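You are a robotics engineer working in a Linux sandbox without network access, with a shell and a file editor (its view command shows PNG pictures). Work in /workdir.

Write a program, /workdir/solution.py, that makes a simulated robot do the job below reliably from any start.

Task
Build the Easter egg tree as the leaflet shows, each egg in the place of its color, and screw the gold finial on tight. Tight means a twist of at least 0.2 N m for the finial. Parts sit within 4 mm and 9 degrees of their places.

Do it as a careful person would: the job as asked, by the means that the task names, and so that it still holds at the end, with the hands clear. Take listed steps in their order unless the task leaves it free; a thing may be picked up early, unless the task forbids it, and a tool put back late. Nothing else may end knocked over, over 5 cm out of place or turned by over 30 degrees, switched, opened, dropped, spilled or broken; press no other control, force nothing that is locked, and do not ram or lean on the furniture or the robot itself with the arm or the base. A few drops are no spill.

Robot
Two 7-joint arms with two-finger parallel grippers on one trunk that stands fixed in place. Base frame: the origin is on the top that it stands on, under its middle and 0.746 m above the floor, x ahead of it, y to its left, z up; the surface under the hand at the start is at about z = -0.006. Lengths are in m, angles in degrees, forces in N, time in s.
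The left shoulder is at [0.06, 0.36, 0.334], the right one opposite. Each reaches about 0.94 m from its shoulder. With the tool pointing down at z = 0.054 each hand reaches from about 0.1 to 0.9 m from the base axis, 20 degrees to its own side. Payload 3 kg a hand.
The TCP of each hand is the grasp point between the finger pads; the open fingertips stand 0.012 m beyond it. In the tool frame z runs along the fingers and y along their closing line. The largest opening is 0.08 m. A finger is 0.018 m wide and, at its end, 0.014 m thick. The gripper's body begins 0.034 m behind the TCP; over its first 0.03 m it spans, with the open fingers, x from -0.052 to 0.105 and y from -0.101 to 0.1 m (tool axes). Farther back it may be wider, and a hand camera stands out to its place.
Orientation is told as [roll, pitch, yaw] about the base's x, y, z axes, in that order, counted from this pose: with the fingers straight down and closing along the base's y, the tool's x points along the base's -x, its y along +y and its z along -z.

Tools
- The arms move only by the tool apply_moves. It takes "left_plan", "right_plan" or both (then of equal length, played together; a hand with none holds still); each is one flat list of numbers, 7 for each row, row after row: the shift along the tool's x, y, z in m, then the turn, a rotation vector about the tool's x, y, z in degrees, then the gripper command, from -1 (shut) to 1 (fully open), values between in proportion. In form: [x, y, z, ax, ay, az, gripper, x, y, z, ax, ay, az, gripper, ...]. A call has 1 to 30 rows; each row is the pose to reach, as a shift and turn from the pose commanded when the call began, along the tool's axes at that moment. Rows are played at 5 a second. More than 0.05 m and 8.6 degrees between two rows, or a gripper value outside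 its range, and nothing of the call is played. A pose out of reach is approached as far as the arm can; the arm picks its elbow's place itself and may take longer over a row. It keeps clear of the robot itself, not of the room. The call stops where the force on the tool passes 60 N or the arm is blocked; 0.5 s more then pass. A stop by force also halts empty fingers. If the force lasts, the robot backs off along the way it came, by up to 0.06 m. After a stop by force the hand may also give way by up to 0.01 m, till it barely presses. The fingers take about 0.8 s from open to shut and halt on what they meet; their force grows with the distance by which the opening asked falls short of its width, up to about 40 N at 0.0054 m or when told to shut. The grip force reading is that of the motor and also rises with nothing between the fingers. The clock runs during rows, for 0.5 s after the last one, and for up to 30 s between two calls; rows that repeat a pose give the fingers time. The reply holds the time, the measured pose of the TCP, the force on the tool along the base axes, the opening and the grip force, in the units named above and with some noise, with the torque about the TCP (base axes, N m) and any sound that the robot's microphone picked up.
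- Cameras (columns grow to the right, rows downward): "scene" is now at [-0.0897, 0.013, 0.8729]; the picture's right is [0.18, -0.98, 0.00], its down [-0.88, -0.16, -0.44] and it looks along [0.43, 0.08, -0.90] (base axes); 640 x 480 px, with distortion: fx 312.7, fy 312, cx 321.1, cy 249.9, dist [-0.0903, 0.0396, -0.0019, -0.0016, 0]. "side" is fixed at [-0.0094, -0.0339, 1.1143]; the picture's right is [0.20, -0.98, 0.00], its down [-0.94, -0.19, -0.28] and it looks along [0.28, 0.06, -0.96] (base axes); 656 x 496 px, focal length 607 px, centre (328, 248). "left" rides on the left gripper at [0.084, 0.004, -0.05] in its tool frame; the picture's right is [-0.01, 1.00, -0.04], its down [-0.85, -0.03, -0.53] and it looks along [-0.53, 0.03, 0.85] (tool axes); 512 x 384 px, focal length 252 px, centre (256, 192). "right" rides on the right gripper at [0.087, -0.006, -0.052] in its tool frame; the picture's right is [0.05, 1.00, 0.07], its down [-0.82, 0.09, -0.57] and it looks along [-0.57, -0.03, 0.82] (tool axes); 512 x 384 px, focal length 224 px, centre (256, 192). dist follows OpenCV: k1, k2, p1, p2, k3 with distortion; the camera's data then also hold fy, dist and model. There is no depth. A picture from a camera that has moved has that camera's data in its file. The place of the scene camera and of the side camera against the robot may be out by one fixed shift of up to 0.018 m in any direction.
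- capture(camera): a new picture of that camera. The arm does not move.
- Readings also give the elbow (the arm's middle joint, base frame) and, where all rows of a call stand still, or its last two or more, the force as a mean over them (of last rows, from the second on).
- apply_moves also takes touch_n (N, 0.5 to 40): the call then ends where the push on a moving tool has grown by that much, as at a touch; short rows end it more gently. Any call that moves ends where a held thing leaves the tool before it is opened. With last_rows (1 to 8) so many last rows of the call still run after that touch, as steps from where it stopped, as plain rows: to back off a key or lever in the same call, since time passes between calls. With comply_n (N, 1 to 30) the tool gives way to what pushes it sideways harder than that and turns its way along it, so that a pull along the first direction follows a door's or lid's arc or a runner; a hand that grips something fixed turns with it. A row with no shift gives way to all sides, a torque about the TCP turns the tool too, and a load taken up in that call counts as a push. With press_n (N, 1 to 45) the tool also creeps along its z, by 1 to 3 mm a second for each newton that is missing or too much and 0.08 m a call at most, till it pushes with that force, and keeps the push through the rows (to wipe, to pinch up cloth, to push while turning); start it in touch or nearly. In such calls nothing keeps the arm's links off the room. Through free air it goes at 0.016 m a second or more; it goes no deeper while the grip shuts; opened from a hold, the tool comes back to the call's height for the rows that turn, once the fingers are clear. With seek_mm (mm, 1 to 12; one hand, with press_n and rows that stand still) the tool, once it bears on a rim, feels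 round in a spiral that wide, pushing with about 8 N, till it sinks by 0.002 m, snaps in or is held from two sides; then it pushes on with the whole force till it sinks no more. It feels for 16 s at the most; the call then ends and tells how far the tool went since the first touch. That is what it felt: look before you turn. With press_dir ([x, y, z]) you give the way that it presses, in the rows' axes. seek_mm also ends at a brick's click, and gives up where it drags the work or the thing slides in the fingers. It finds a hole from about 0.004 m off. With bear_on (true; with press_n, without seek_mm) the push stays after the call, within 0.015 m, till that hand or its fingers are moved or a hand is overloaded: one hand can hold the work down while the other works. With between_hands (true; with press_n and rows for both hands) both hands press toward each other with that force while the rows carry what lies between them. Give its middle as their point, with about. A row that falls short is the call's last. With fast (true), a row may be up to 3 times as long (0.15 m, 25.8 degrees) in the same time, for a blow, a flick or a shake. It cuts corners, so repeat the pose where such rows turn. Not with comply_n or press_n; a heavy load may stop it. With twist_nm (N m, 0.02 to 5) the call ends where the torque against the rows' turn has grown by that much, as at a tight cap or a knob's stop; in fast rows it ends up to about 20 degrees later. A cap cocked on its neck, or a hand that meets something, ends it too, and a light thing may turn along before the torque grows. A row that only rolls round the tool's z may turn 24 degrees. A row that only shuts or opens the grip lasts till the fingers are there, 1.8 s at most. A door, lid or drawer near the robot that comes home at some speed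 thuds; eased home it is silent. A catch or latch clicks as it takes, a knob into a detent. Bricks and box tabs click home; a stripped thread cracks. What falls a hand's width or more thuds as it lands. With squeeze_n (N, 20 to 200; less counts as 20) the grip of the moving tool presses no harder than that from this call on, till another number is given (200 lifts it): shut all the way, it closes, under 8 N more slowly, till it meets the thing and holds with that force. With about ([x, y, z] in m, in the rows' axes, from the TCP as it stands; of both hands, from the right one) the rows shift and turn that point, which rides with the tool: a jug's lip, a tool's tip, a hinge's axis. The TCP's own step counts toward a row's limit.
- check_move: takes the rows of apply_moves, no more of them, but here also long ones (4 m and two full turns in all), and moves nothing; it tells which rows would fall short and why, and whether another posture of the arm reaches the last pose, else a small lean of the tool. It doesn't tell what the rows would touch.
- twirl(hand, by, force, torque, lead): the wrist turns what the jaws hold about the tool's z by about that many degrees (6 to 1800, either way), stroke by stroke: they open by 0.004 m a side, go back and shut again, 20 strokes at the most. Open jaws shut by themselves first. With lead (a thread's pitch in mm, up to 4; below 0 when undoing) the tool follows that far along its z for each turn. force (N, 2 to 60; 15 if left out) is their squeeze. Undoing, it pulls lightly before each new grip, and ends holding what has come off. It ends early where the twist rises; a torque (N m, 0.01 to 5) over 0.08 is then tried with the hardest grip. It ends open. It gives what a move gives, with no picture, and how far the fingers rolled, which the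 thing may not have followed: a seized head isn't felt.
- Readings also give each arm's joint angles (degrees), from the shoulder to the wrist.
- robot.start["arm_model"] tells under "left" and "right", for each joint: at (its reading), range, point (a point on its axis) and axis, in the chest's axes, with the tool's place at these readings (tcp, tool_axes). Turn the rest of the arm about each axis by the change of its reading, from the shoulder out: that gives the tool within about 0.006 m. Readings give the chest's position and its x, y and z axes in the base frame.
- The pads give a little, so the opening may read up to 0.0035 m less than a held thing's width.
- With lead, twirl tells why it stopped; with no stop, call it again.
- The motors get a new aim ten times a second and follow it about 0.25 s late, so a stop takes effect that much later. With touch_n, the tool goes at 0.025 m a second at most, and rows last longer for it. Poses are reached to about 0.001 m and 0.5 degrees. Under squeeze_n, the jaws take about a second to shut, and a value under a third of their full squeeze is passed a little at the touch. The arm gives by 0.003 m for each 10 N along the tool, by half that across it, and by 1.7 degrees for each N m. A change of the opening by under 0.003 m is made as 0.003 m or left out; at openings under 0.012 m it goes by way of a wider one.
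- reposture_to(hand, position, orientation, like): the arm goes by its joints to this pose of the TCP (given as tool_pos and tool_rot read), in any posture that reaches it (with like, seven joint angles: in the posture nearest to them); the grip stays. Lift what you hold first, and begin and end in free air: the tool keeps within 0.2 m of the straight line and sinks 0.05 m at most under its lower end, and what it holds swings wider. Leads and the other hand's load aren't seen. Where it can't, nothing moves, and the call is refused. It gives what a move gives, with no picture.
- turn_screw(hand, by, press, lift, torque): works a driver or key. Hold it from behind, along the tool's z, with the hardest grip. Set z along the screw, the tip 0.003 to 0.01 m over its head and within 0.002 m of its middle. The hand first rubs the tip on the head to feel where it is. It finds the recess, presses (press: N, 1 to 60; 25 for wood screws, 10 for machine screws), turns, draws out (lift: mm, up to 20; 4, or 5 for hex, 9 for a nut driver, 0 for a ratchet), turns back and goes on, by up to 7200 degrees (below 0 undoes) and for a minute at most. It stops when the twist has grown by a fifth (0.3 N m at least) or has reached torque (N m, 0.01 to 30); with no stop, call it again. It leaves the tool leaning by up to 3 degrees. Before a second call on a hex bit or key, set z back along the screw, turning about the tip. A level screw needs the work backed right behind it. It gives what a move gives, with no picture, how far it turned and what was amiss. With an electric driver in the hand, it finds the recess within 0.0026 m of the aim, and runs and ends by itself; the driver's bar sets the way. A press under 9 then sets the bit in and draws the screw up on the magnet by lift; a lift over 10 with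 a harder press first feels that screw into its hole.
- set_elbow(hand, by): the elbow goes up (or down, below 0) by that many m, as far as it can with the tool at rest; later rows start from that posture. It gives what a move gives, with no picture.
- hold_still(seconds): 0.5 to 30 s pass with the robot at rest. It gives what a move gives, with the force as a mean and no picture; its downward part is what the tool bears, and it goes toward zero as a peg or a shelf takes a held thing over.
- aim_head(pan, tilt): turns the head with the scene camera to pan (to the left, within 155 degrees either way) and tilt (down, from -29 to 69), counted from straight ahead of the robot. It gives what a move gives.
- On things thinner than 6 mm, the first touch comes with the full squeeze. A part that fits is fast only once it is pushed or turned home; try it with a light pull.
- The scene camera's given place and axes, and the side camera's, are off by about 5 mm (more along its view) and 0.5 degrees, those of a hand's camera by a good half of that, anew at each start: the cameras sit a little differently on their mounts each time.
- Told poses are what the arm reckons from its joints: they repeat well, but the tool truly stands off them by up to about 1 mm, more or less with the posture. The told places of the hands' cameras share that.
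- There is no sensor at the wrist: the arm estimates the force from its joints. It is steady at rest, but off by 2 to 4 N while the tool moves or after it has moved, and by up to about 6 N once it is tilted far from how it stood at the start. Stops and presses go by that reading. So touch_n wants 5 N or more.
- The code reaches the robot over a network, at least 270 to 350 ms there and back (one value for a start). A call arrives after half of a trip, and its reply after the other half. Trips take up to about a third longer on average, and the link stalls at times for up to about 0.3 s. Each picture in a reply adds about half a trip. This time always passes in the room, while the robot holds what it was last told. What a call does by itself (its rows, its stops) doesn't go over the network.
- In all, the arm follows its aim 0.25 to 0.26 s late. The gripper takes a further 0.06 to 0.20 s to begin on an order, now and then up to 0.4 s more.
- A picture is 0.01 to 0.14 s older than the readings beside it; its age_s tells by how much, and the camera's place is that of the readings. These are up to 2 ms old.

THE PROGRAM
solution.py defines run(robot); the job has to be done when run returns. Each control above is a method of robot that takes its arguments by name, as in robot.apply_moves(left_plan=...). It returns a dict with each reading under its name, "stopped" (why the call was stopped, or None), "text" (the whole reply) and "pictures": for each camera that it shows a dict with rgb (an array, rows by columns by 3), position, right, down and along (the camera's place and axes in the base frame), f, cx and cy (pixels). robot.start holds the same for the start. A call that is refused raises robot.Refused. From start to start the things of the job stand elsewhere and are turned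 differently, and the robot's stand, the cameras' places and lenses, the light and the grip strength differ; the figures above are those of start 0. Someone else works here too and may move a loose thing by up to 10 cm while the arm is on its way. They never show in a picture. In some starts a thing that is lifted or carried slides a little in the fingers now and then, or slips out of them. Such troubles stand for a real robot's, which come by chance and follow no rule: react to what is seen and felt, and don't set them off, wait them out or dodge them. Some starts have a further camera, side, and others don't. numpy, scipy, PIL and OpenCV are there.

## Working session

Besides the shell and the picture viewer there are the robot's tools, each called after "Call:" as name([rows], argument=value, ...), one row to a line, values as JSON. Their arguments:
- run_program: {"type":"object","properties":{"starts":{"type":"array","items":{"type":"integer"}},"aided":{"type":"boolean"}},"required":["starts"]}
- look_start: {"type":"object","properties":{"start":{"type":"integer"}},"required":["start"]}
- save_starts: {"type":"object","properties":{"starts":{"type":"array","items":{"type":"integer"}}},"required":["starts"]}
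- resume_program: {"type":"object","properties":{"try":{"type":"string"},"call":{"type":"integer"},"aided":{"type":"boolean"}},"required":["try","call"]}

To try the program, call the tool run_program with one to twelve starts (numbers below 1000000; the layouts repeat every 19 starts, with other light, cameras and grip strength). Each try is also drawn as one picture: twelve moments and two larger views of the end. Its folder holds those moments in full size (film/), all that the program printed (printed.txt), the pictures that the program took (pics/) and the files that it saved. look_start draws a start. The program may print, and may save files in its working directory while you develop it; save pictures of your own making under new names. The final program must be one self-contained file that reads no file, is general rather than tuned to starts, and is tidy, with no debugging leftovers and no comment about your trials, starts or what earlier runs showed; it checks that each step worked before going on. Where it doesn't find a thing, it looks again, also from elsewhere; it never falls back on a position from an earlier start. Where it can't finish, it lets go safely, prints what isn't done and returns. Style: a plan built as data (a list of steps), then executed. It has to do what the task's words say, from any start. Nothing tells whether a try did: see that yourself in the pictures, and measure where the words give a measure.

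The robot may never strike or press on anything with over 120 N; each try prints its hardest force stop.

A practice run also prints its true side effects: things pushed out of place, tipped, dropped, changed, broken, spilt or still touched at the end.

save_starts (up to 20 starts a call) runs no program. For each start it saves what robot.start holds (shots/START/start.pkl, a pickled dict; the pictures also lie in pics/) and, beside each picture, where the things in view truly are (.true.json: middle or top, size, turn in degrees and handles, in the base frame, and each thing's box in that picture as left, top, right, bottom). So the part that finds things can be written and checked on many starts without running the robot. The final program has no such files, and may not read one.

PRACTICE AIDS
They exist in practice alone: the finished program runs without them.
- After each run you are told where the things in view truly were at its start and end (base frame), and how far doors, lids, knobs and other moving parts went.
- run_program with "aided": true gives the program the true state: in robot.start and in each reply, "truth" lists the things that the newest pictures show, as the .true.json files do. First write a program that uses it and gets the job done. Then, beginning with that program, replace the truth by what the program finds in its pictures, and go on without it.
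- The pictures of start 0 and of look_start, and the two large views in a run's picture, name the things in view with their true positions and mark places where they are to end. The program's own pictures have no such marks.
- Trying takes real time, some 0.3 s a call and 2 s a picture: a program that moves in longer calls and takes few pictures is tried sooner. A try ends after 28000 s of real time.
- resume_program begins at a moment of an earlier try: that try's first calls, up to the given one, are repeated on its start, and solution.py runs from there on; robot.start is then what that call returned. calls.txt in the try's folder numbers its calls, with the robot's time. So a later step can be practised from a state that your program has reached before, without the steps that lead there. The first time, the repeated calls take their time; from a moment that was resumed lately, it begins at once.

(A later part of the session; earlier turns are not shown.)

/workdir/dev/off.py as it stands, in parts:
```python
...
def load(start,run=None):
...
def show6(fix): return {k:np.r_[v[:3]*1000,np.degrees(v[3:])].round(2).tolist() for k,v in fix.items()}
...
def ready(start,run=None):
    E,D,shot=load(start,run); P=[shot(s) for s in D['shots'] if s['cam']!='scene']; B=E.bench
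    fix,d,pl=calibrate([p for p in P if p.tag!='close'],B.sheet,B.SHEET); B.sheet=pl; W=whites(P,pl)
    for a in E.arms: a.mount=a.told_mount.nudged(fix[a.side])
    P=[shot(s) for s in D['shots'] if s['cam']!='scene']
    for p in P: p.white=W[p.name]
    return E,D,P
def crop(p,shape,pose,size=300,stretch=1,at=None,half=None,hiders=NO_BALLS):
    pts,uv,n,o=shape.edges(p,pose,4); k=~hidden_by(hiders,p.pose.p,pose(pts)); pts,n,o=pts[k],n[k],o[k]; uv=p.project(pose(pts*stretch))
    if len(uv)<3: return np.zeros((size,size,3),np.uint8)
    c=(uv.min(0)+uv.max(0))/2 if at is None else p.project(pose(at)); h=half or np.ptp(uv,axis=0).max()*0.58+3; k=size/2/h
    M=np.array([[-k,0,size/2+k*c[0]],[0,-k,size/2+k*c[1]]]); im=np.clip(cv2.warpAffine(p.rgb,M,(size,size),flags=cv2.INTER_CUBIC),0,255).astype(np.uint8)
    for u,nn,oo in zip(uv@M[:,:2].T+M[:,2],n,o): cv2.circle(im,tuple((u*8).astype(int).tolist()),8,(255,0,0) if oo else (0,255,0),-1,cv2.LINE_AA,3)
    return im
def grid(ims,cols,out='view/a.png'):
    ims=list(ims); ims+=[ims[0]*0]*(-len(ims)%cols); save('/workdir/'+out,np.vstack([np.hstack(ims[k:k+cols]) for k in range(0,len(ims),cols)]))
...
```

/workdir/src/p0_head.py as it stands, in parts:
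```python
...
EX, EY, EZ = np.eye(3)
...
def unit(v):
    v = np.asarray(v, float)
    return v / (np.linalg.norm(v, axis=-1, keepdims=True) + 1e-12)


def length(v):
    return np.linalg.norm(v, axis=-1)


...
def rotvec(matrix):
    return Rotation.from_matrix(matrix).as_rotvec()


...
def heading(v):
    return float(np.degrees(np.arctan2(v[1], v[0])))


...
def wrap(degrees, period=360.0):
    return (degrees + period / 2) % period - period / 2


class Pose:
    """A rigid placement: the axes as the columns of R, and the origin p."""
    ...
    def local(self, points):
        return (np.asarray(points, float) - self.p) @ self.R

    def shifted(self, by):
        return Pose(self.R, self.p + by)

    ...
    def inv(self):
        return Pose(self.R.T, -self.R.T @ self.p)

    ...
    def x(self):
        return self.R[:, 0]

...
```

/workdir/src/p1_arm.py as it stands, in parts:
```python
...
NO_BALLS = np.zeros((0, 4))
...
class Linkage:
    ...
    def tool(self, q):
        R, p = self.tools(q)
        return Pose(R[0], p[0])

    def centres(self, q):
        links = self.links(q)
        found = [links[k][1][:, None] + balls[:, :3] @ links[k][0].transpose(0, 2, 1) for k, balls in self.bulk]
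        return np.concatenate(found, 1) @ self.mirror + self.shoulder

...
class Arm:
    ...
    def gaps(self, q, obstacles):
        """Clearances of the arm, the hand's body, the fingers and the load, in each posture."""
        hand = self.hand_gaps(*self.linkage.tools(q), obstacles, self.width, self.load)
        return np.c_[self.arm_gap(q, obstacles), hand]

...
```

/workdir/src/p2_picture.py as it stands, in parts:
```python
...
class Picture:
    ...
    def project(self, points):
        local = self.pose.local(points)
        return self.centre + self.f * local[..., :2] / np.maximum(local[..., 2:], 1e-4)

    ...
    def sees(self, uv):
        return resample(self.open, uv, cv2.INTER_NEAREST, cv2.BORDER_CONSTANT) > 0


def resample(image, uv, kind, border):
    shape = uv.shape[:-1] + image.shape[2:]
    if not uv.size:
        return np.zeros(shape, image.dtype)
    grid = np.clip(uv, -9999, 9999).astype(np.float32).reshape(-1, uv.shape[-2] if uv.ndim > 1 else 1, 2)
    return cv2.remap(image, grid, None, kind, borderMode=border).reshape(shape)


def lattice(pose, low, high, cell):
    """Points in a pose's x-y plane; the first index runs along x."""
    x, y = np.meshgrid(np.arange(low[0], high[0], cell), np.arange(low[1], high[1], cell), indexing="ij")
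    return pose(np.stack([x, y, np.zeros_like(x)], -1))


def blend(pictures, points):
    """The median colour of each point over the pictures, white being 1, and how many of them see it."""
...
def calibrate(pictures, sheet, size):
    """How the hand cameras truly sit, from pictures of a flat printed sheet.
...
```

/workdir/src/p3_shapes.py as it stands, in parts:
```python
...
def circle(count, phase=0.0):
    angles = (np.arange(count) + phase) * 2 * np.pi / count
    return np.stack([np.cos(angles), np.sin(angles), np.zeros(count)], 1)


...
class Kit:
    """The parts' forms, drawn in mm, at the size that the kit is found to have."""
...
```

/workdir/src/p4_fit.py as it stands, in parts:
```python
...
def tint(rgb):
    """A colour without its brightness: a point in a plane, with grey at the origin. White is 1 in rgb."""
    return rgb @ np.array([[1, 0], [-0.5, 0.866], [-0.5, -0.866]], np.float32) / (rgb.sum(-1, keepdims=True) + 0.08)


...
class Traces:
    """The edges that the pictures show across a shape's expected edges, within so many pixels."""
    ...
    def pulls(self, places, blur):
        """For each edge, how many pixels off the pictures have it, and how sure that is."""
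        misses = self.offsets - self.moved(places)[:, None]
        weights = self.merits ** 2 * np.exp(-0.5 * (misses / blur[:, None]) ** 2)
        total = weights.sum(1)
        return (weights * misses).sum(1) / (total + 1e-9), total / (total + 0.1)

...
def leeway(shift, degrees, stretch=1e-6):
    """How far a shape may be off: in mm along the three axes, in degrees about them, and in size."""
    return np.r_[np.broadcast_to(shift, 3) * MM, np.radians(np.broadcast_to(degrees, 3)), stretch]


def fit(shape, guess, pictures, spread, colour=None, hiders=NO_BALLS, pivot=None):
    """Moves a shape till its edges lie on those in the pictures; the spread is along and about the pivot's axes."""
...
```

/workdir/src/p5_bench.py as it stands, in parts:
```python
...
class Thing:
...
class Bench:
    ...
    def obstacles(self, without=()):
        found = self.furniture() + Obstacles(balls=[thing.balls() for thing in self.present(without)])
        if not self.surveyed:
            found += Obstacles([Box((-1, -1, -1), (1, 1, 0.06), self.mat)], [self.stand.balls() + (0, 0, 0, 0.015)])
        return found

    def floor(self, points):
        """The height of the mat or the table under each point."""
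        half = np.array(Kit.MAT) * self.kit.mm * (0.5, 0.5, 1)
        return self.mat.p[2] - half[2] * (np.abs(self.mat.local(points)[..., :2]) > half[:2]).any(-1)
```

```bash
cd /workdir && python - <<'E'
from dev.off import *
for s in range(9):
    E,D,shot=load(s); L,R=E.arms; B=E.bench
    ob=B.obstacles()
    R.staying=L.staying=True
    print(s,B.mat.p,round(heading(B.mat.x)),L.tool.p,R.tool.p,np.degrees(L.q).round(),np.degrees(R.q).round())
    print('   ',L.gaps(np.array([L.q,L.rest]),ob).tolist(), R.gaps(np.array([R.q,R.rest]),ob).round(3).tolist())
    if s==7: print(L.gaps(np.linspace(L.q,L.rest,12),ob))
E
```

```text
0 [0.378 0.073 0.   ] 2 [0.601 0.352 0.293] [ 0.577 -0.159  0.293] [  1.   1.  -0. 123.   0.  56.   1.] [ 15.   4.   7. 120.  -0.  56.  22.]
    [[0.020038095529925318, 0.10188154258497079, 0.09721012453346004, 1.0], [0.07172475647897368, 0.17282958346159533, 0.26236264397259135, 1.0]] [[0.057, 0.121, 0.129, 1.0], [0.056, 0.11, 0.146, 1.0]]
1 [0.396 0.034 0.   ] -5 [0.478 0.395 0.3  ] [ 0.611 -0.138  0.321] [ -6. -20.   1. 145.   0.  55.  -5.] [ 17.   8.   5. 110.  -1.  62.  23.]
    [[0.10780820992868177, 0.21246527188645847, 0.22823359675205412, 1.0], [0.12865341801647096, 0.19811962292473756, 0.26256688394598426, 1.0]] [[0.024, 0.087, 0.109, 1.0], [0.057, 0.156, 0.192, 1.0]]
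2 [0.355 0.046 0.   ] 1 [0.469 0.259 0.347] [ 0.548 -0.134  0.308] [  8. -23.   6. 140.   2.  63.  12.] [ 20.  -0.   5. 123.   0.  58.  25.]
    [[0.02710859423008552, 0.15089237772294023, 0.22228159035708805, 1.0], [0.05808366927565878, 0.16701424541847965, 0.2574988027220301, 1.0]] [[0.044, 0.12, 0.139, 1.0], [0.067, 0.137, 0.173, 1.0]]
3 [0.397 0.052 0.   ] -7 [0.55  0.402 0.303] [ 0.601 -0.049  0.354] [ -6.  -8.   1. 132.   0.  56.  -5.] [25. 13.  6. 99. -2. 68. 31.]
    [[0.0667758705819149, 0.1788224447773922, 0.22660479082912888, 1.0], [0.13979400585891144, 0.20329967689036743, 0.26270894892656427, 1.0]] [[-0.001, 0.073, 0.137, 1.0], [0.028, 0.14, 0.176, 1.0]]
4 [0.378 0.08  0.   ] 6 [0.597 0.335 0.352] [ 0.613 -0.215  0.261] [  4.  -3.  -1. 119.  -0.  64.   3.] [ 10.   8.   5. 119.  -1.  53.  15.]
    [[-0.00021763955882454777, 0.05196450049900513, 0.1216599680305629, 1.0], [0.05360045777312776, 0.16757254942258382, 0.24350763053413924, 1.0]] [[0.057, 0.106, 0.114, 1.0], [0.073, 0.103, 0.138, 1.0]]
5 [0.335 0.063 0.   ] 6 [0.523 0.195 0.336] [ 0.614 -0.26   0.358] [ 13. -10.   7. 129.   1.  61.  19.] [  6.   2.   5. 113.  -0.  66.  10.]
    [[0.016100694308337313, 0.09388676391928297, 0.13898096940019544, 1.0], [0.02578743703865781, 0.14736851442369658, 0.2108227984377078, 1.0]] [[-0.006, 0.042, 0.134, 1.0], [0.079, 0.115, 0.15, 1.0]]
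6 [0.363 0.072 0.   ] 5 [0.646 0.209 0.334] [ 0.479 -0.235  0.351] [ 10.  10.   5. 106.  -1.  65.  15.] [  6. -20.  10. 137.   4.  63.  14.]
    [[-0.04138729257706132, 0.04704901155699864, 0.0706488596149921, 1.0], [0.04669923560278923, 0.16492147377400473, 0.23714605091307098, 1.0]] [[0.047, 0.151, 0.226, 1.0], [0.073, 0.11, 0.145, 1.0]]
7 [ 0.341 -0.006  0.   ] -5 [0.571 0.055 0.34 ] [ 0.475 -0.393  0.317] [ 24.   8.   7. 107.  -1.  65.  32.] [ -6. -22.   1. 144.   0.  58.  -5.]
    [[0.011826674086934538, 0.06826051394596366, 0.12238311028867291, 1.0], [0.08176703438791531, 0.1728819122171715, 0.26249431776831045, 1.0]] [[0.036, 0.131, 0.167, 1.0], [0.032, 0.162, 0.223, 1.0]]
[[ 0.012  0.068  0.122  1.   ]
 [ 0.007  0.066  0.127  1.   ]
 [ 0.003  0.066  0.133  1.   ]
 [-0.     0.07   0.141  1.   ]
 [-0.002  0.078  0.151  1.   ]
 [-0.003  0.088  0.163  1.   ]
 [-0.002  0.102  0.18   1.   ]
 [ 0.005  0.118  0.203  1.   ]
 [ 0.018  0.137  0.221  1.   ]
 [ 0.037  0.151  0.238  1.   ]
 [ 0.058  0.16   0.258  1.   ]
 [ 0.082  0.173  0.262  1.   ]]
8 [0.382 0.055 0.   ] -2 [0.62  0.264 0.249] [ 0.588 -0.201  0.285] [  5.   9.   5. 120.  -1.  51.  10.] [ 13.   3.   4. 122.  -0.  55.  17.]
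    [[0.038170096781269536, 0.0627887844049936, 0.07344797589693922, 1.0], [0.09683784360697446, 0.18230409578941117, 0.26232244184564923, 1.0]] [[0.039, 0.101, 0.108, 1.0], [0.052, 0.132, 0.168, 1.0]]
```

```bash
cd /workdir && python - <<'E'
from dev.off import *
ims=[]
for s in range(9):
    E,D,shot=load(s); P=[shot(x) for x in D['shots'] if x['cam']!='scene']; B=E.bench
    t=time.time(); fix,d,pl=calibrate([p for p in P if p.tag!='close'],B.sheet,B.SHEET)
    print(s,show6(fix),{k:round(v*1000,2) for k,v in d.items()},(B.sheet.inv@pl).p*1000,np.degrees(rotvec((B.sheet.inv@pl).R)),round(time.time()-t,1))
    E,D,P=ready(s); B=E.bench
    g=lattice(B.mat@Pose(p=(0,0,0.018)),(-0.36,-0.58),(0.32,0.58),0.002)
    t=time.time(); im,c=blend([p for p in P if p.tag in('survey','post')],g); print('   blend',time.time()-t)
    ims.append((np.clip(im[::-1,::-1],0,1)*255).astype(np.uint8))
grid(ims,3)
E
```

```text
0 {'left': [-2.1, -0.33, 3.19, 0.21, -0.08, 0.02], 'right': [1.25, 1.0, -4.58, -0.06, 0.07, -0.05]} {'left': np.float64(0.05), 'right': np.float64(0.05)} [ 0.     0.    12.604] [0.022 0.239 0.   ] 1.0
   blend 0.16581201553344727
1 {'left': [-1.84, -0.09, 7.85, 0.11, 0.1, 0.18], 'right': [0.26, -3.41, -3.57, 0.03, -0.07, -0.03]} {'left': np.float64(0.05), 'right': np.float64(0.05)} [ 0.    -0.    11.102] [ 0.05   1.062 -0.   ] 1.0
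   blend 0.20558667182922363
2 {'left': [-0.2, -3.07, 0.52, 0.52, 0.13, 0.0], 'right': [1.99, 0.48, 2.72, 0.04, 0.1, 0.03]} {'left': np.float64(0.05), 'right': np.float64(0.05)} [-0.    -0.    26.729] [0.016 0.244 0.   ] 1.0
   blend 0.1937704086303711
3 {'left': [-2.14, 1.68, -4.49, 0.17, 0.05, 0.29], 'right': [0.87, 0.05, 2.29, -0.14, -0.06, 0.06]} {'left': np.float64(0.06), 'right': np.float64(0.05)} [0.    0.    7.242] [0.104 0.517 0.   ] 0.9
   blend 0.18528509140014648
4 {'left': [1.14, -0.96, -0.62, 0.08, 0.29, -0.1], 'right': [1.89, 0.54, -1.38, 0.11, -0.3, -0.19]} {'left': np.float64(0.06), 'right': np.float64(0.06)} [-0.     0.    12.276] [ 0.13  -0.132  0.   ] 1.0
   blend 0.1910860538482666
5 {'left': [0.1, -1.53, -2.45, 0.25, 0.09, 0.13], 'right': [-0.46, 0.68, 2.66, 0.13, 0.03, 0.24]} {'left': np.float64(0.05), 'right': np.float64(0.05)} [-0.     0.    -3.461] [0.04  0.304 0.   ] 1.0
   blend 0.19917988777160645
6 {'left': [-1.06, -0.39, -2.94, 0.01, -0.27, 0.02], 'right': [2.14, -2.14, 1.78, 0.23, 0.07, -0.07]} {'left': np.float64(0.05), 'right': np.float64(0.05)} [ 0.     0.    24.146] [ 0.021  0.016 -0.   ] 1.1
   blend 0.24296927452087402
7 {'left': [-0.51, 0.08, -0.75, -0.12, 0.24, 0.1], 'right': [0.0, -0.0, 0.0, 0.0, 0.0, 0.0]} {'left': np.float64(0.05), 'right': np.float64(6.0)} [0.    0.    9.311] [0.054 0.597 0.   ] 0.6
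   blend 0.1250772476196289
8 {'left': [-2.85, 2.14, -4.84, -0.23, -0.06, -0.09], 'right': [-2.54, -0.18, -1.79, -0.37, 0.04, -0.02]} {'left': np.float64(0.06), 'right': np.float64(0.06)} [-0.     0.    -0.383] [ 0.106 -1.181 -0.   ] 1.1
   blend 0.26179003715515137
numpy/_core/fromnumeric.py:3860: RuntimeWarning: Mean of empty slice.
  return _methods._mean(a, axis=axis, dtype=dtype,
numpy/_core/_methods.py:136: RuntimeWarning: invalid value encountered in divide
  ret = um.true_divide(
```

View /workdir/view/a.png

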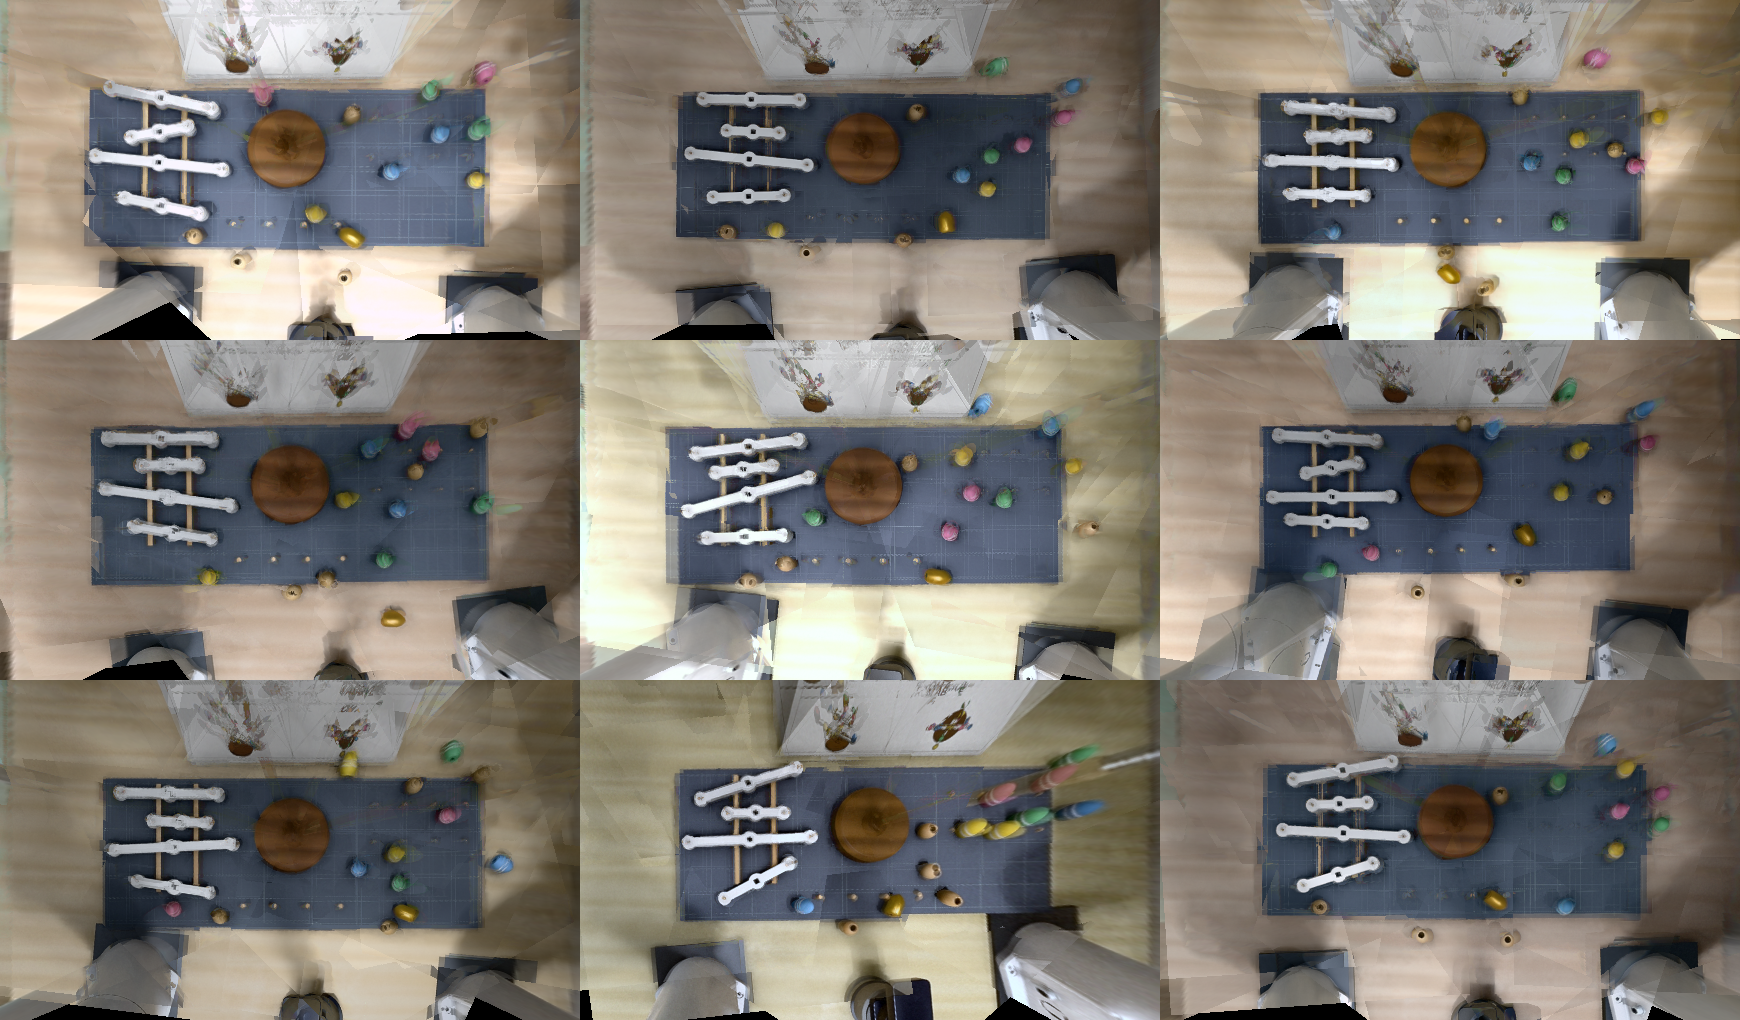

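```bash
cd /workdir && cat > dev/t1.py <<'E'
from dev.off import *
import json
def truth(s):
    out={}
    for c in ('scene','side','left','right'):
        try: T=json.load(open(f'shots/{s}/pics/000_{c}.true.json'))['things']
        except FileNotFoundError: continue
        for t in T: out[(t['name'],tuple(t['centre']))]=t
    return list(out.values())
if __name__=='__main__':
  for s in range(9):
    E,D,P=ready(s); B=E.bench; S=[p for p in P if p.tag in('survey','post')]
    T={t['name']:t for t in truth(s)+[t for p in P for t in p.truth or []]}
    col=np.median(tint(blend(S,lattice(B.mat,(-0.12,-0.35),(0.12,0.35),0.01))[0]).reshape(-1,2),axis=0)
    t=time.time(); K=B.kit; pose=B.mat
    for sp in (leeway((12,12,6),(0,0,1),0.03),leeway(2,(0,0,0.3),0.004)):
        f=fit(K.mat,pose,S,sp+1e-9,col); K=Kit(K.scale*f.stretch); pose=f.pose
    g=fit(K.stand,pose@Pose(p=35*K.mm*EX),S,leeway((2,2,2),(.01,.01,2)))
    print(s,col,'scale %.4f'%K.scale,'truth %.4f'%(T['longest branch']['size'][0]/0.2816),pose.p*1000,'%.2f'%heading(pose.x),'sup %.2f'%f.support,'stand',pose.local(g.pose.p)*1000/K.scale,'%.2f'%heading(g.pose.x),'sup %.2f'%g.support,'%.1fs'%(time.time()-t),'z',round(g.pose.p[2]*1000,1),[(T[k]['centre'],T[k]['size'],T[k]['foot_top_z']) for k in T if 'board' in k])
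E
python -m dev.t1 2>&1 | grep -v -i warn
```

```text
  return _methods._mean(a, axis=axis, dtype=dtype,
  ret = um.true_divide(
0 [-0.058 -0.051] scale 0.9929 truth 0.9908 [365.211  68.664   1.463] 1.76 sup 0.30 stand [33.834 -0.451  0.58 ] -3.31 sup 0.19 0.3s z 2.0 []
1 [-0.073 -0.053] scale 0.9250 truth 0.9197 [388.776  46.042  -1.769] -5.44 sup 0.54 stand [34.795  0.874  1.813] -2.85 sup 0.71 0.4s z -0.1 []
2 [-0.058 -0.048] scale 0.9434 truth 0.9375 [342.027  46.552   6.149] 1.38 sup 0.66 stand [34.563  0.017  1.491] 2.26 sup 0.69 0.4s z 7.6 []
3 [-0.068 -0.049] scale 0.9840 truth 0.9766 [392.019  50.813   5.31 ] -6.44 sup 0.68 stand [34.663  0.448  1.264] -2.50 sup 0.68 0.4s z 6.6 []
4 [-0.06  -0.054] scale 0.9855 truth 0.9766 [369.761  90.748   0.685] 6.45 sup 0.72 stand [34.469  0.251  2.188] 9.57 sup 0.65 0.4s z 2.8 []
5 [-0.086 -0.073] scale 0.9294 truth 0.9233 [340.584  69.796   1.806] 6.35 sup 0.71 stand [34.577 -0.326  1.738] 5.19 sup 0.74 0.4s z 3.4 []
6 [-0.064 -0.046] scale 0.9353 truth 0.9304 [339.422  64.372   5.368] 5.02 sup 0.70 stand [34.851  0.039  1.006] 4.10 sup 0.71 0.4s z 6.3 []
7 [-0.053 -0.048] scale 0.9514 truth 0.9446 [336.895 -10.918   1.456] -4.27 sup 0.69 stand [34.835 -0.08   1.64 ] -6.48 sup 0.71 0.2s z 3.0 []
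8 [-0.078 -0.053] scale 0.9579 truth 0.9517 [386.234  43.335  -2.759] -2.04 sup 0.60 stand [34.679 -0.816  1.612] -3.04 sup 0.64 0.4s z -1.2 []
```

```bash
cd /workdir && python - <<'E'
from dev.t1 import *
for s in range(9):
    E,D,shot=load(s)
    T={t['name']:t for t in truth(s)+[t for p in D['shots'] for t in p['truth'] or []]}
    print(s,[(k,t['centre'],t['size'],t['yaw'],t['tilt']) for k,t in T.items() if not any(w in k for w in('egg','bead','branch'))], [len(p['truth'] or []) for p in D['shots']])
E
grep -rh -o "tree stand[^;]*;" runs/*/printed.txt | head
```

```text
0 [] [16, 16, 16, 16, 16, 16, 16, 16, 16, 16, 16, 16, 16, 16, 16, 16, 16, 16, 16, 16, 16, 16, 16, 16, 16, 16, 16, 16]
1 [] [16, 16, 16, 16, 16, 16, 16, 16, 16, 16, 16, 16, 16, 16, 16, 16, 16, 16, 16, 16, 16, 16, 16, 16, 16, 16, 16, 16, 16, 16, 16, 16, 16]
2 [] [16, 16, 16, 16, 16, 16, 16, 16, 16, 16, 16, 16, 16, 16, 16, 16, 16, 16, 16, 16, 16, 16, 16, 16, 16, 16, 16, 16, 16, 16, 16, 16, 16]
3 [] [16, 16, 16, 16, 16, 16, 16, 16, 16, 16, 16, 16, 16, 16, 16, 16, 16, 16, 16, 16, 16, 16, 16, 16, 16, 16, 16, 16, 16, 16, 16]
4 [] [16, 16, 16, 16, 16, 16, 16, 16, 16, 16, 16, 16, 16, 16, 16, 16, 16, 16, 16, 16, 16, 16, 16, 16, 16, 16, 16, 16, 16, 16, 16, 16, 16, 16]
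5 [] [16, 16, 16, 16, 16, 16, 16, 16, 16, 16, 16, 16, 16, 16, 16, 16, 16, 16, 16, 16, 16, 16, 16, 16, 16, 16, 16, 16, 16, 16, 16, 16, 16]
6 [] [16, 16, 16, 16, 16, 16, 16, 16, 16, 16, 16, 16, 16, 16, 16, 16, 16, 16, 16, 16, 16, 16, 16, 16, 16, 16, 16, 16, 16, 16, 16, 16, 16, 16, 16]
7 [] [16, 16, 16, 16, 16, 16, 16, 16, 16, 16, 16, 16, 16, 16, 16, 16, 16, 16, 16, 16]
8 [] [16, 16, 16, 16, 16, 16, 16, 16, 16, 16, 16, 16, 16, 16, 16, 16, 16, 16, 16, 16, 16, 16, 16, 16, 16, 16, 16, 16, 16, 16, 16, 16, 16]
```

```bash
cd /workdir && cat > dev/t2.py <<'E'
from dev.t1 import *
ims=[]
for s in range(9):
    E,D,P=ready(s); B=E.bench; S=[p for p in P if p.tag in('survey','post')]
    col=np.median(tint(blend(S,lattice(B.mat,(-0.12,-0.35),(0.12,0.35),0.01))[0]).reshape(-1,2),axis=0)
    K=B.kit; pose=B.mat.shifted((0,0.01*(s==0),0))
    for sp in (leeway((12,12,6),(0,0,1),0.03),leeway(2,(0,0,0.3),0.004)):
        f=fit(K.mat,pose,S,sp+1e-9,col); K=Kit(K.scale*f.stretch); pose=f.pose
    g=fit(K.stand,pose@Pose(p=35*K.mm*EX),S,leeway((2,2,2),(.01,.01,.01)))
    rows=[]
    for p in S:
        T=Traces(K.stand,g.pose,[p],3,None,NO_BALLS); m,su=T.pulls(T.places,np.full(len(T.places),1.0))
        k=(T.points[:,2]>0.07)&(T.points[:,2]<0.18*K.scale)&(su>0.5)
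        if k.sum()<10: continue
        v=g.pose.local(p.pose.p); side=np.cross(v,T.points)[:,2]>0
        if min((k&side).sum(),(k&~side).sum())<4: continue
        mm=m/length(T.planes)*1000
        e=np.median(mm[k&side])+np.median(mm[k&~side]); az=wrap(heading(v),90)
        rows.append((az,e,1000/np.median(length(T.planes[k]))))
    rows=np.array(sorted(rows)); w=lambda a:2*(4.95*np.cos(np.radians(wrap(a,90)))+4*np.abs(np.sin(np.radians(wrap(a,90)))))*K.scale
    r=least_squares(lambda x:(w(rows[:,0]-x[0])-w(rows[:,0])+x[1]*rows[:,2]-rows[:,1])/rows[:,2],[0,0],loss='soft_l1',f_scale=0.1)
    print(s,r.x,np.abs(r.fun).mean().round(2),' '.join('%.0f:%.2f(%.1f)'%tuple(x) for x in rows))
    if s in (1,3,4): ims+=[crop(p,K.stand,g.pose,330,at=(0,0,0.19*K.scale),half=30) for p in S if p.tag=='post']
grid(ims,4)
E
python -m dev.t2 2>&1 | grep -v -i warn
```

```text
  return _methods._mean(a, axis=axis, dtype=dtype,
  ret = um.true_divide(
0 [-0.63  -0.005] 0.08 -22:-0.10(1.2) -18:-0.05(0.9) -15:-0.14(0.8) -14:0.00(0.8) 20:-0.02(0.8) 22:-0.01(0.9) 22:0.07(0.6) 30:0.34(1.4)
1 [-0.033 -0.008] 0.15 -17:-0.06(0.6) -17:-0.00(0.6) -12:0.03(0.8) 17:-0.37(0.6) 22:0.07(0.6) 29:0.02(0.7)
2 [ 0.198 -0.032] 0.08 -19:-0.00(0.6) -17:0.09(0.6) -12:-0.18(0.8) 17:-0.05(0.7) 22:-0.03(0.5) 23:-0.10(1.2) 25:0.06(0.7)
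3 [ 0.114 -0.063] 0.12 -23:-0.03(0.8) -21:0.05(0.8) -8:-0.22(0.9) 16:-0.02(0.8) 17:-0.11(0.8) 20:-0.58(1.3) 23:-0.03(0.6) 37:0.08(1.2)
4 [-0.077 -0.215] 0.13 -23:-0.17(0.6) -18:-0.03(0.8) -16:-0.14(0.7) 19:-0.00(0.7) 20:-0.52(1.2) 23:-0.09(0.6) 23:-0.25(0.8)
5 [-0.737 -0.057] 0.07 -29:-0.02(0.6) -24:-0.04(0.8) -13:-0.18(0.9) 18:0.02(1.2) 19:0.07(0.8) 27:-0.13(0.8) 31:-0.07(0.7)
6 [ 0.637 -0.125] 0.11 -23:-0.28(1.2) -22:-0.09(0.7) -17:0.06(0.5) -12:-0.03(0.6) 13:-0.40(0.7) 15:-0.12(0.6) 18:-0.04(1.1) 19:-0.06(0.6)
7 [ 0.955 -0.29 ] 0.14 -27:-0.58(1.3) -27:-0.10(0.8) 14:-0.39(0.8) 21:-0.13(0.6)
8 [ 1.027 -0.111] 0.11 -27:-0.10(0.7) -24:0.06(0.7) -23:-0.06(0.8) 12:-0.23(0.8) 14:0.19(1.2) 21:-0.13(0.8) 26:-0.15(0.6)
```

View /workdir/view/a.png

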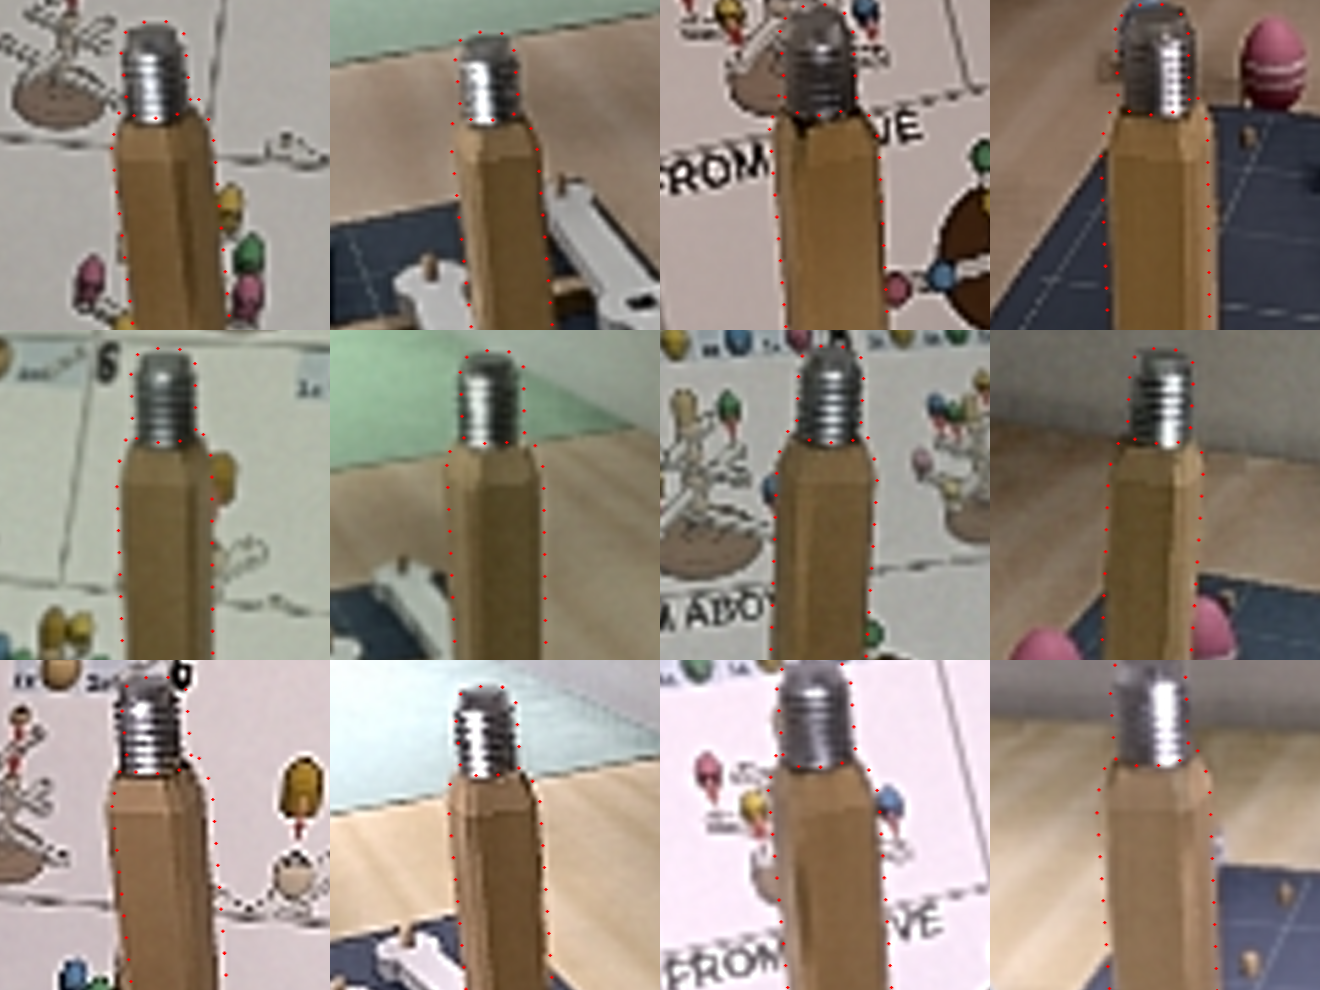

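```bash
cd /workdir && cat > dev/t3.py <<'E'
from dev.t1 import *
def grain(picture):
    rgb=cv2.GaussianBlur(picture.rgb/picture.white.astype(np.float32),(0,0),0.7)
    gx,gy=(cv2.Sobel(rgb,-1,*d)/8 for d in ((1,0),(0,1)))
    xx,yy,xy=(gx*gx).sum(-1),(gy*gy).sum(-1),(gx*gy).sum(-1)
    full=xx+yy+(0.06*(0.15+rgb.mean(-1)))**2
    return cv2.GaussianBlur(np.dstack([xx-yy,2*xy])/full[...,None],(0,0),0.8)*picture.open[...,None]
def roundness(pictures,centres,radius):
    points=centres.reshape(-1,3); total=np.zeros(len(points)); weight=np.full(len(points),0.5)
    for p in pictures:
        G=grain(p); local=p.pose.local(points); uv=p.project(points); d=length(local)
        k=np.nonzero(p.sees(uv.reshape(centres.shape[:2]+(2,))).ravel()&(d<0.5))[0]
        if not len(k): continue
        k=k[:len(k)//16*16].reshape(-1,16)
        uv=uv[k]; e=unit(uv-p.centre); size=(p.f*radius/local[k,2])[...,None]; longer=(d[k]/local[k,2]-1)[...,None]
        sc=0
        for n in circle(16)[:,:2]:
            sc=sc+resample(G,uv+size*(n+longer*(e@n)[...,None]*e),cv2.INTER_LINEAR,cv2.BORDER_CONSTANT)@[n[0]**2-n[1]**2,2*n[0]*n[1]]
        w=np.minimum(1,(0.33/d[k])**2)*np.clip(2*(p.pose.p[2]-points[k,2])/d[k]-0.6,0,1)
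        total[k]+=w*sc/16; weight[k]+=w
    return (total/weight).reshape(centres.shape[:2]),weight.reshape(centres.shape[:2])
def base(s):
    E,D,P=ready(s); B=E.bench; S=[p for p in P if p.tag in('survey','post','cal')]
    col=np.median(tint(blend(S,lattice(B.mat,(-0.12,-0.35),(0.12,0.35),0.01))[0]).reshape(-1,2),axis=0)
    K=B.kit; pose=B.mat.shifted((0,0.01*(s==0),0))
    for sp in (leeway((12,12,6),(0,0,1),0.03),leeway(2,(0,0,0.3),0.004)):
        f=fit(K.mat,pose,S,sp+1e-9,col); K=Kit(K.scale*f.stretch); pose=f.pose
    g=fit(K.stand,pose@Pose(p=35*K.mm*EX),S,leeway((2,2,2),(.01,.01,.01)))
    B.kit=K; B.mat=Pose(pose.R,[*pose.p[:2],g.pose.p[2]]); B.stand=Thing(K.stand,g.pose,state='built')
    return E,D,P,S
if __name__=='__main__':
  ims=[]
  for s in (0,1,2,3,4,5,6,8):
    E,D,P,S=base(s); B=E.bench; K=B.kit
    g=lattice(B.mat,(-0.36,-0.58),(0.32,0.58),0.0025); g[...,2]=B.floor(g)+16*K.mm
    t=time.time(); sc,w=roundness(S,g,15.4*K.mm); t=time.time()-t
    pk=np.argwhere((sc==cv2.dilate(sc,np.ones((13,13))))&(sc>0.1)); pk=pk[np.argsort(-sc[tuple(pk.T)])]
    T=[x for x in truth(s) if 'branch' not in x['name']]; C=np.array([x['centre'] for x in T]); out=[]
    for i,j in pk[:45]:
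        d=length(C[:,:2]-g[i,j,:2]); out.append('%s%d'%((T[d.argmin()]['name'][:2]+'(%d)'%(d.min()*1000)) if d.min()<0.015 else '-',sc[i,j]*100))
    print(s,'%.1fs'%t,' '.join(out))
    ims.append(np.dstack([np.clip(sc*400,0,255)]*2+[np.clip(w*30,0,255)]).astype(np.uint8)[::-1,::-1])
  grid(ims,3)
E
python -m dev.t3 2>&1 | grep -v -i warn
```

```text
0 0.8s sp(1)63 sp(1)60 bl(0)56 gr(0)56 ye(1)54 -50 -49 -48 pi(1)46 -46 -46 -44 -42 -40 bl(1)39 ye(0)39 gr(1)38 -35 -33 -33 sp(1)32 -31 pi(10)30 -30 sp(2)28 -27 -27 -27 -23 -22 -22 -20 -20 -20 -20 -18 -18 -18 -18 -17 -17 -17 -17 -17 -17
1 0.9s sp(2)73 sp(0)66 pi(0)50 gr(8)50 ye(1)47 ye(1)47 -47 -46 sp(1)44 -44 -43 -43 gr(0)43 bl(1)42 -42 pi(0)41 -40 -40 bl(1)40 -37 -31 -31 -30 -30 -29 sp(1)28 -26 -25 -24 -23 -22 -22 -21 -21 -20 -19 -19 -18 -18 -18 -17 -17 -17 -17 -16
2 0.9s sp(1)65 sp(1)62 pi(1)50 -48 ye(1)47 -47 sp(0)46 -45 -44 -44 -42 -41 sp(0)41 gr(2)39 bl(1)38 ye(2)38 gr(1)37 -37 -36 pi(8)33 bl(2)32 -31 -31 -29 -28 -27 -25 -25 -24 -22 -22 -21 -21 -21 -20 -19 -19 -18 -18 -18 -17 -17 -16 -16 -16
3 0.9s sp(0)71 sp(1)55 -49 gr(1)49 pi(0)44 -44 pi(1)44 -44 bl(1)43 ye(1)43 ye(2)43 -42 sp(0)42 -42 -41 -40 gr(1)39 bl(0)39 -36 -36 sp(3)32 -32 -32 -31 -29 -29 -25 -24 -24 -22 -21 -21 -21 -20 -18 -18 -18 -18 -18 -17 -17 -17 -17 -16 -16
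4 0.9s sp(0)62 sp(0)61 bl(8)51 bl(0)48 -47 -47 -47 -47 ye(0)46 pi(1)45 -44 -42 pi(1)42 ye(2)39 -38 sp(1)37 -37 -36 sp(1)36 gr(0)35 gr(0)35 -33 -31 -31 -30 -26 -23 -21 -21 -21 -19 -19 -18 -18 -18 -18 -18 -18 -17 -17 -16 -16 -16 -16 -15
5 1.0s sp(2)65 gr(10)53 ye(0)52 -49 sp(1)48 pi(0)48 -48 ye(0)48 -47 bl(0)46 bl(3)46 -46 -45 sp(1)44 -42 -41 -41 -39 sp(0)38 -34 -33 pi(3)33 gr(0)32 -32 -30 -28 -28 -28 -28 -27 -25 -23 -23 -21 -21 -19 -19 -18 -18 -18 -17 -17 -17 -17 -17
6 1.0s sp(0)66 sp(0)62 gr(8)51 -51 -47 pi(0)47 bl(8)47 pi(1)45 -45 -44 sp(0)43 -43 sp(1)42 ye(0)42 gr(1)41 -40 bl(1)39 -39 -38 ye(9)37 -36 -34 -32 -29 -29 -24 -23 -23 -21 -20 -19 -19 -19 -19 -19 -18 -18 -18 -17 -16 -16 -16 -16 -15 -15
8 0.9s sp(0)71 sp(1)65 ye(0)55 ye(1)54 pi(1)54 bl(7)51 -50 -49 gr(1)46 -46 -43 -43 bl(0)42 -42 -42 -42 pi(1)41 gr(2)38 -35 sp(1)34 -32 sp(3)31 -31 -29 -29 -25 -24 -23 -22 -20 -20 -19 -19 -18 -18 -18 -18 -18 -17 -17 -17 -17 -17 -17 -16
```

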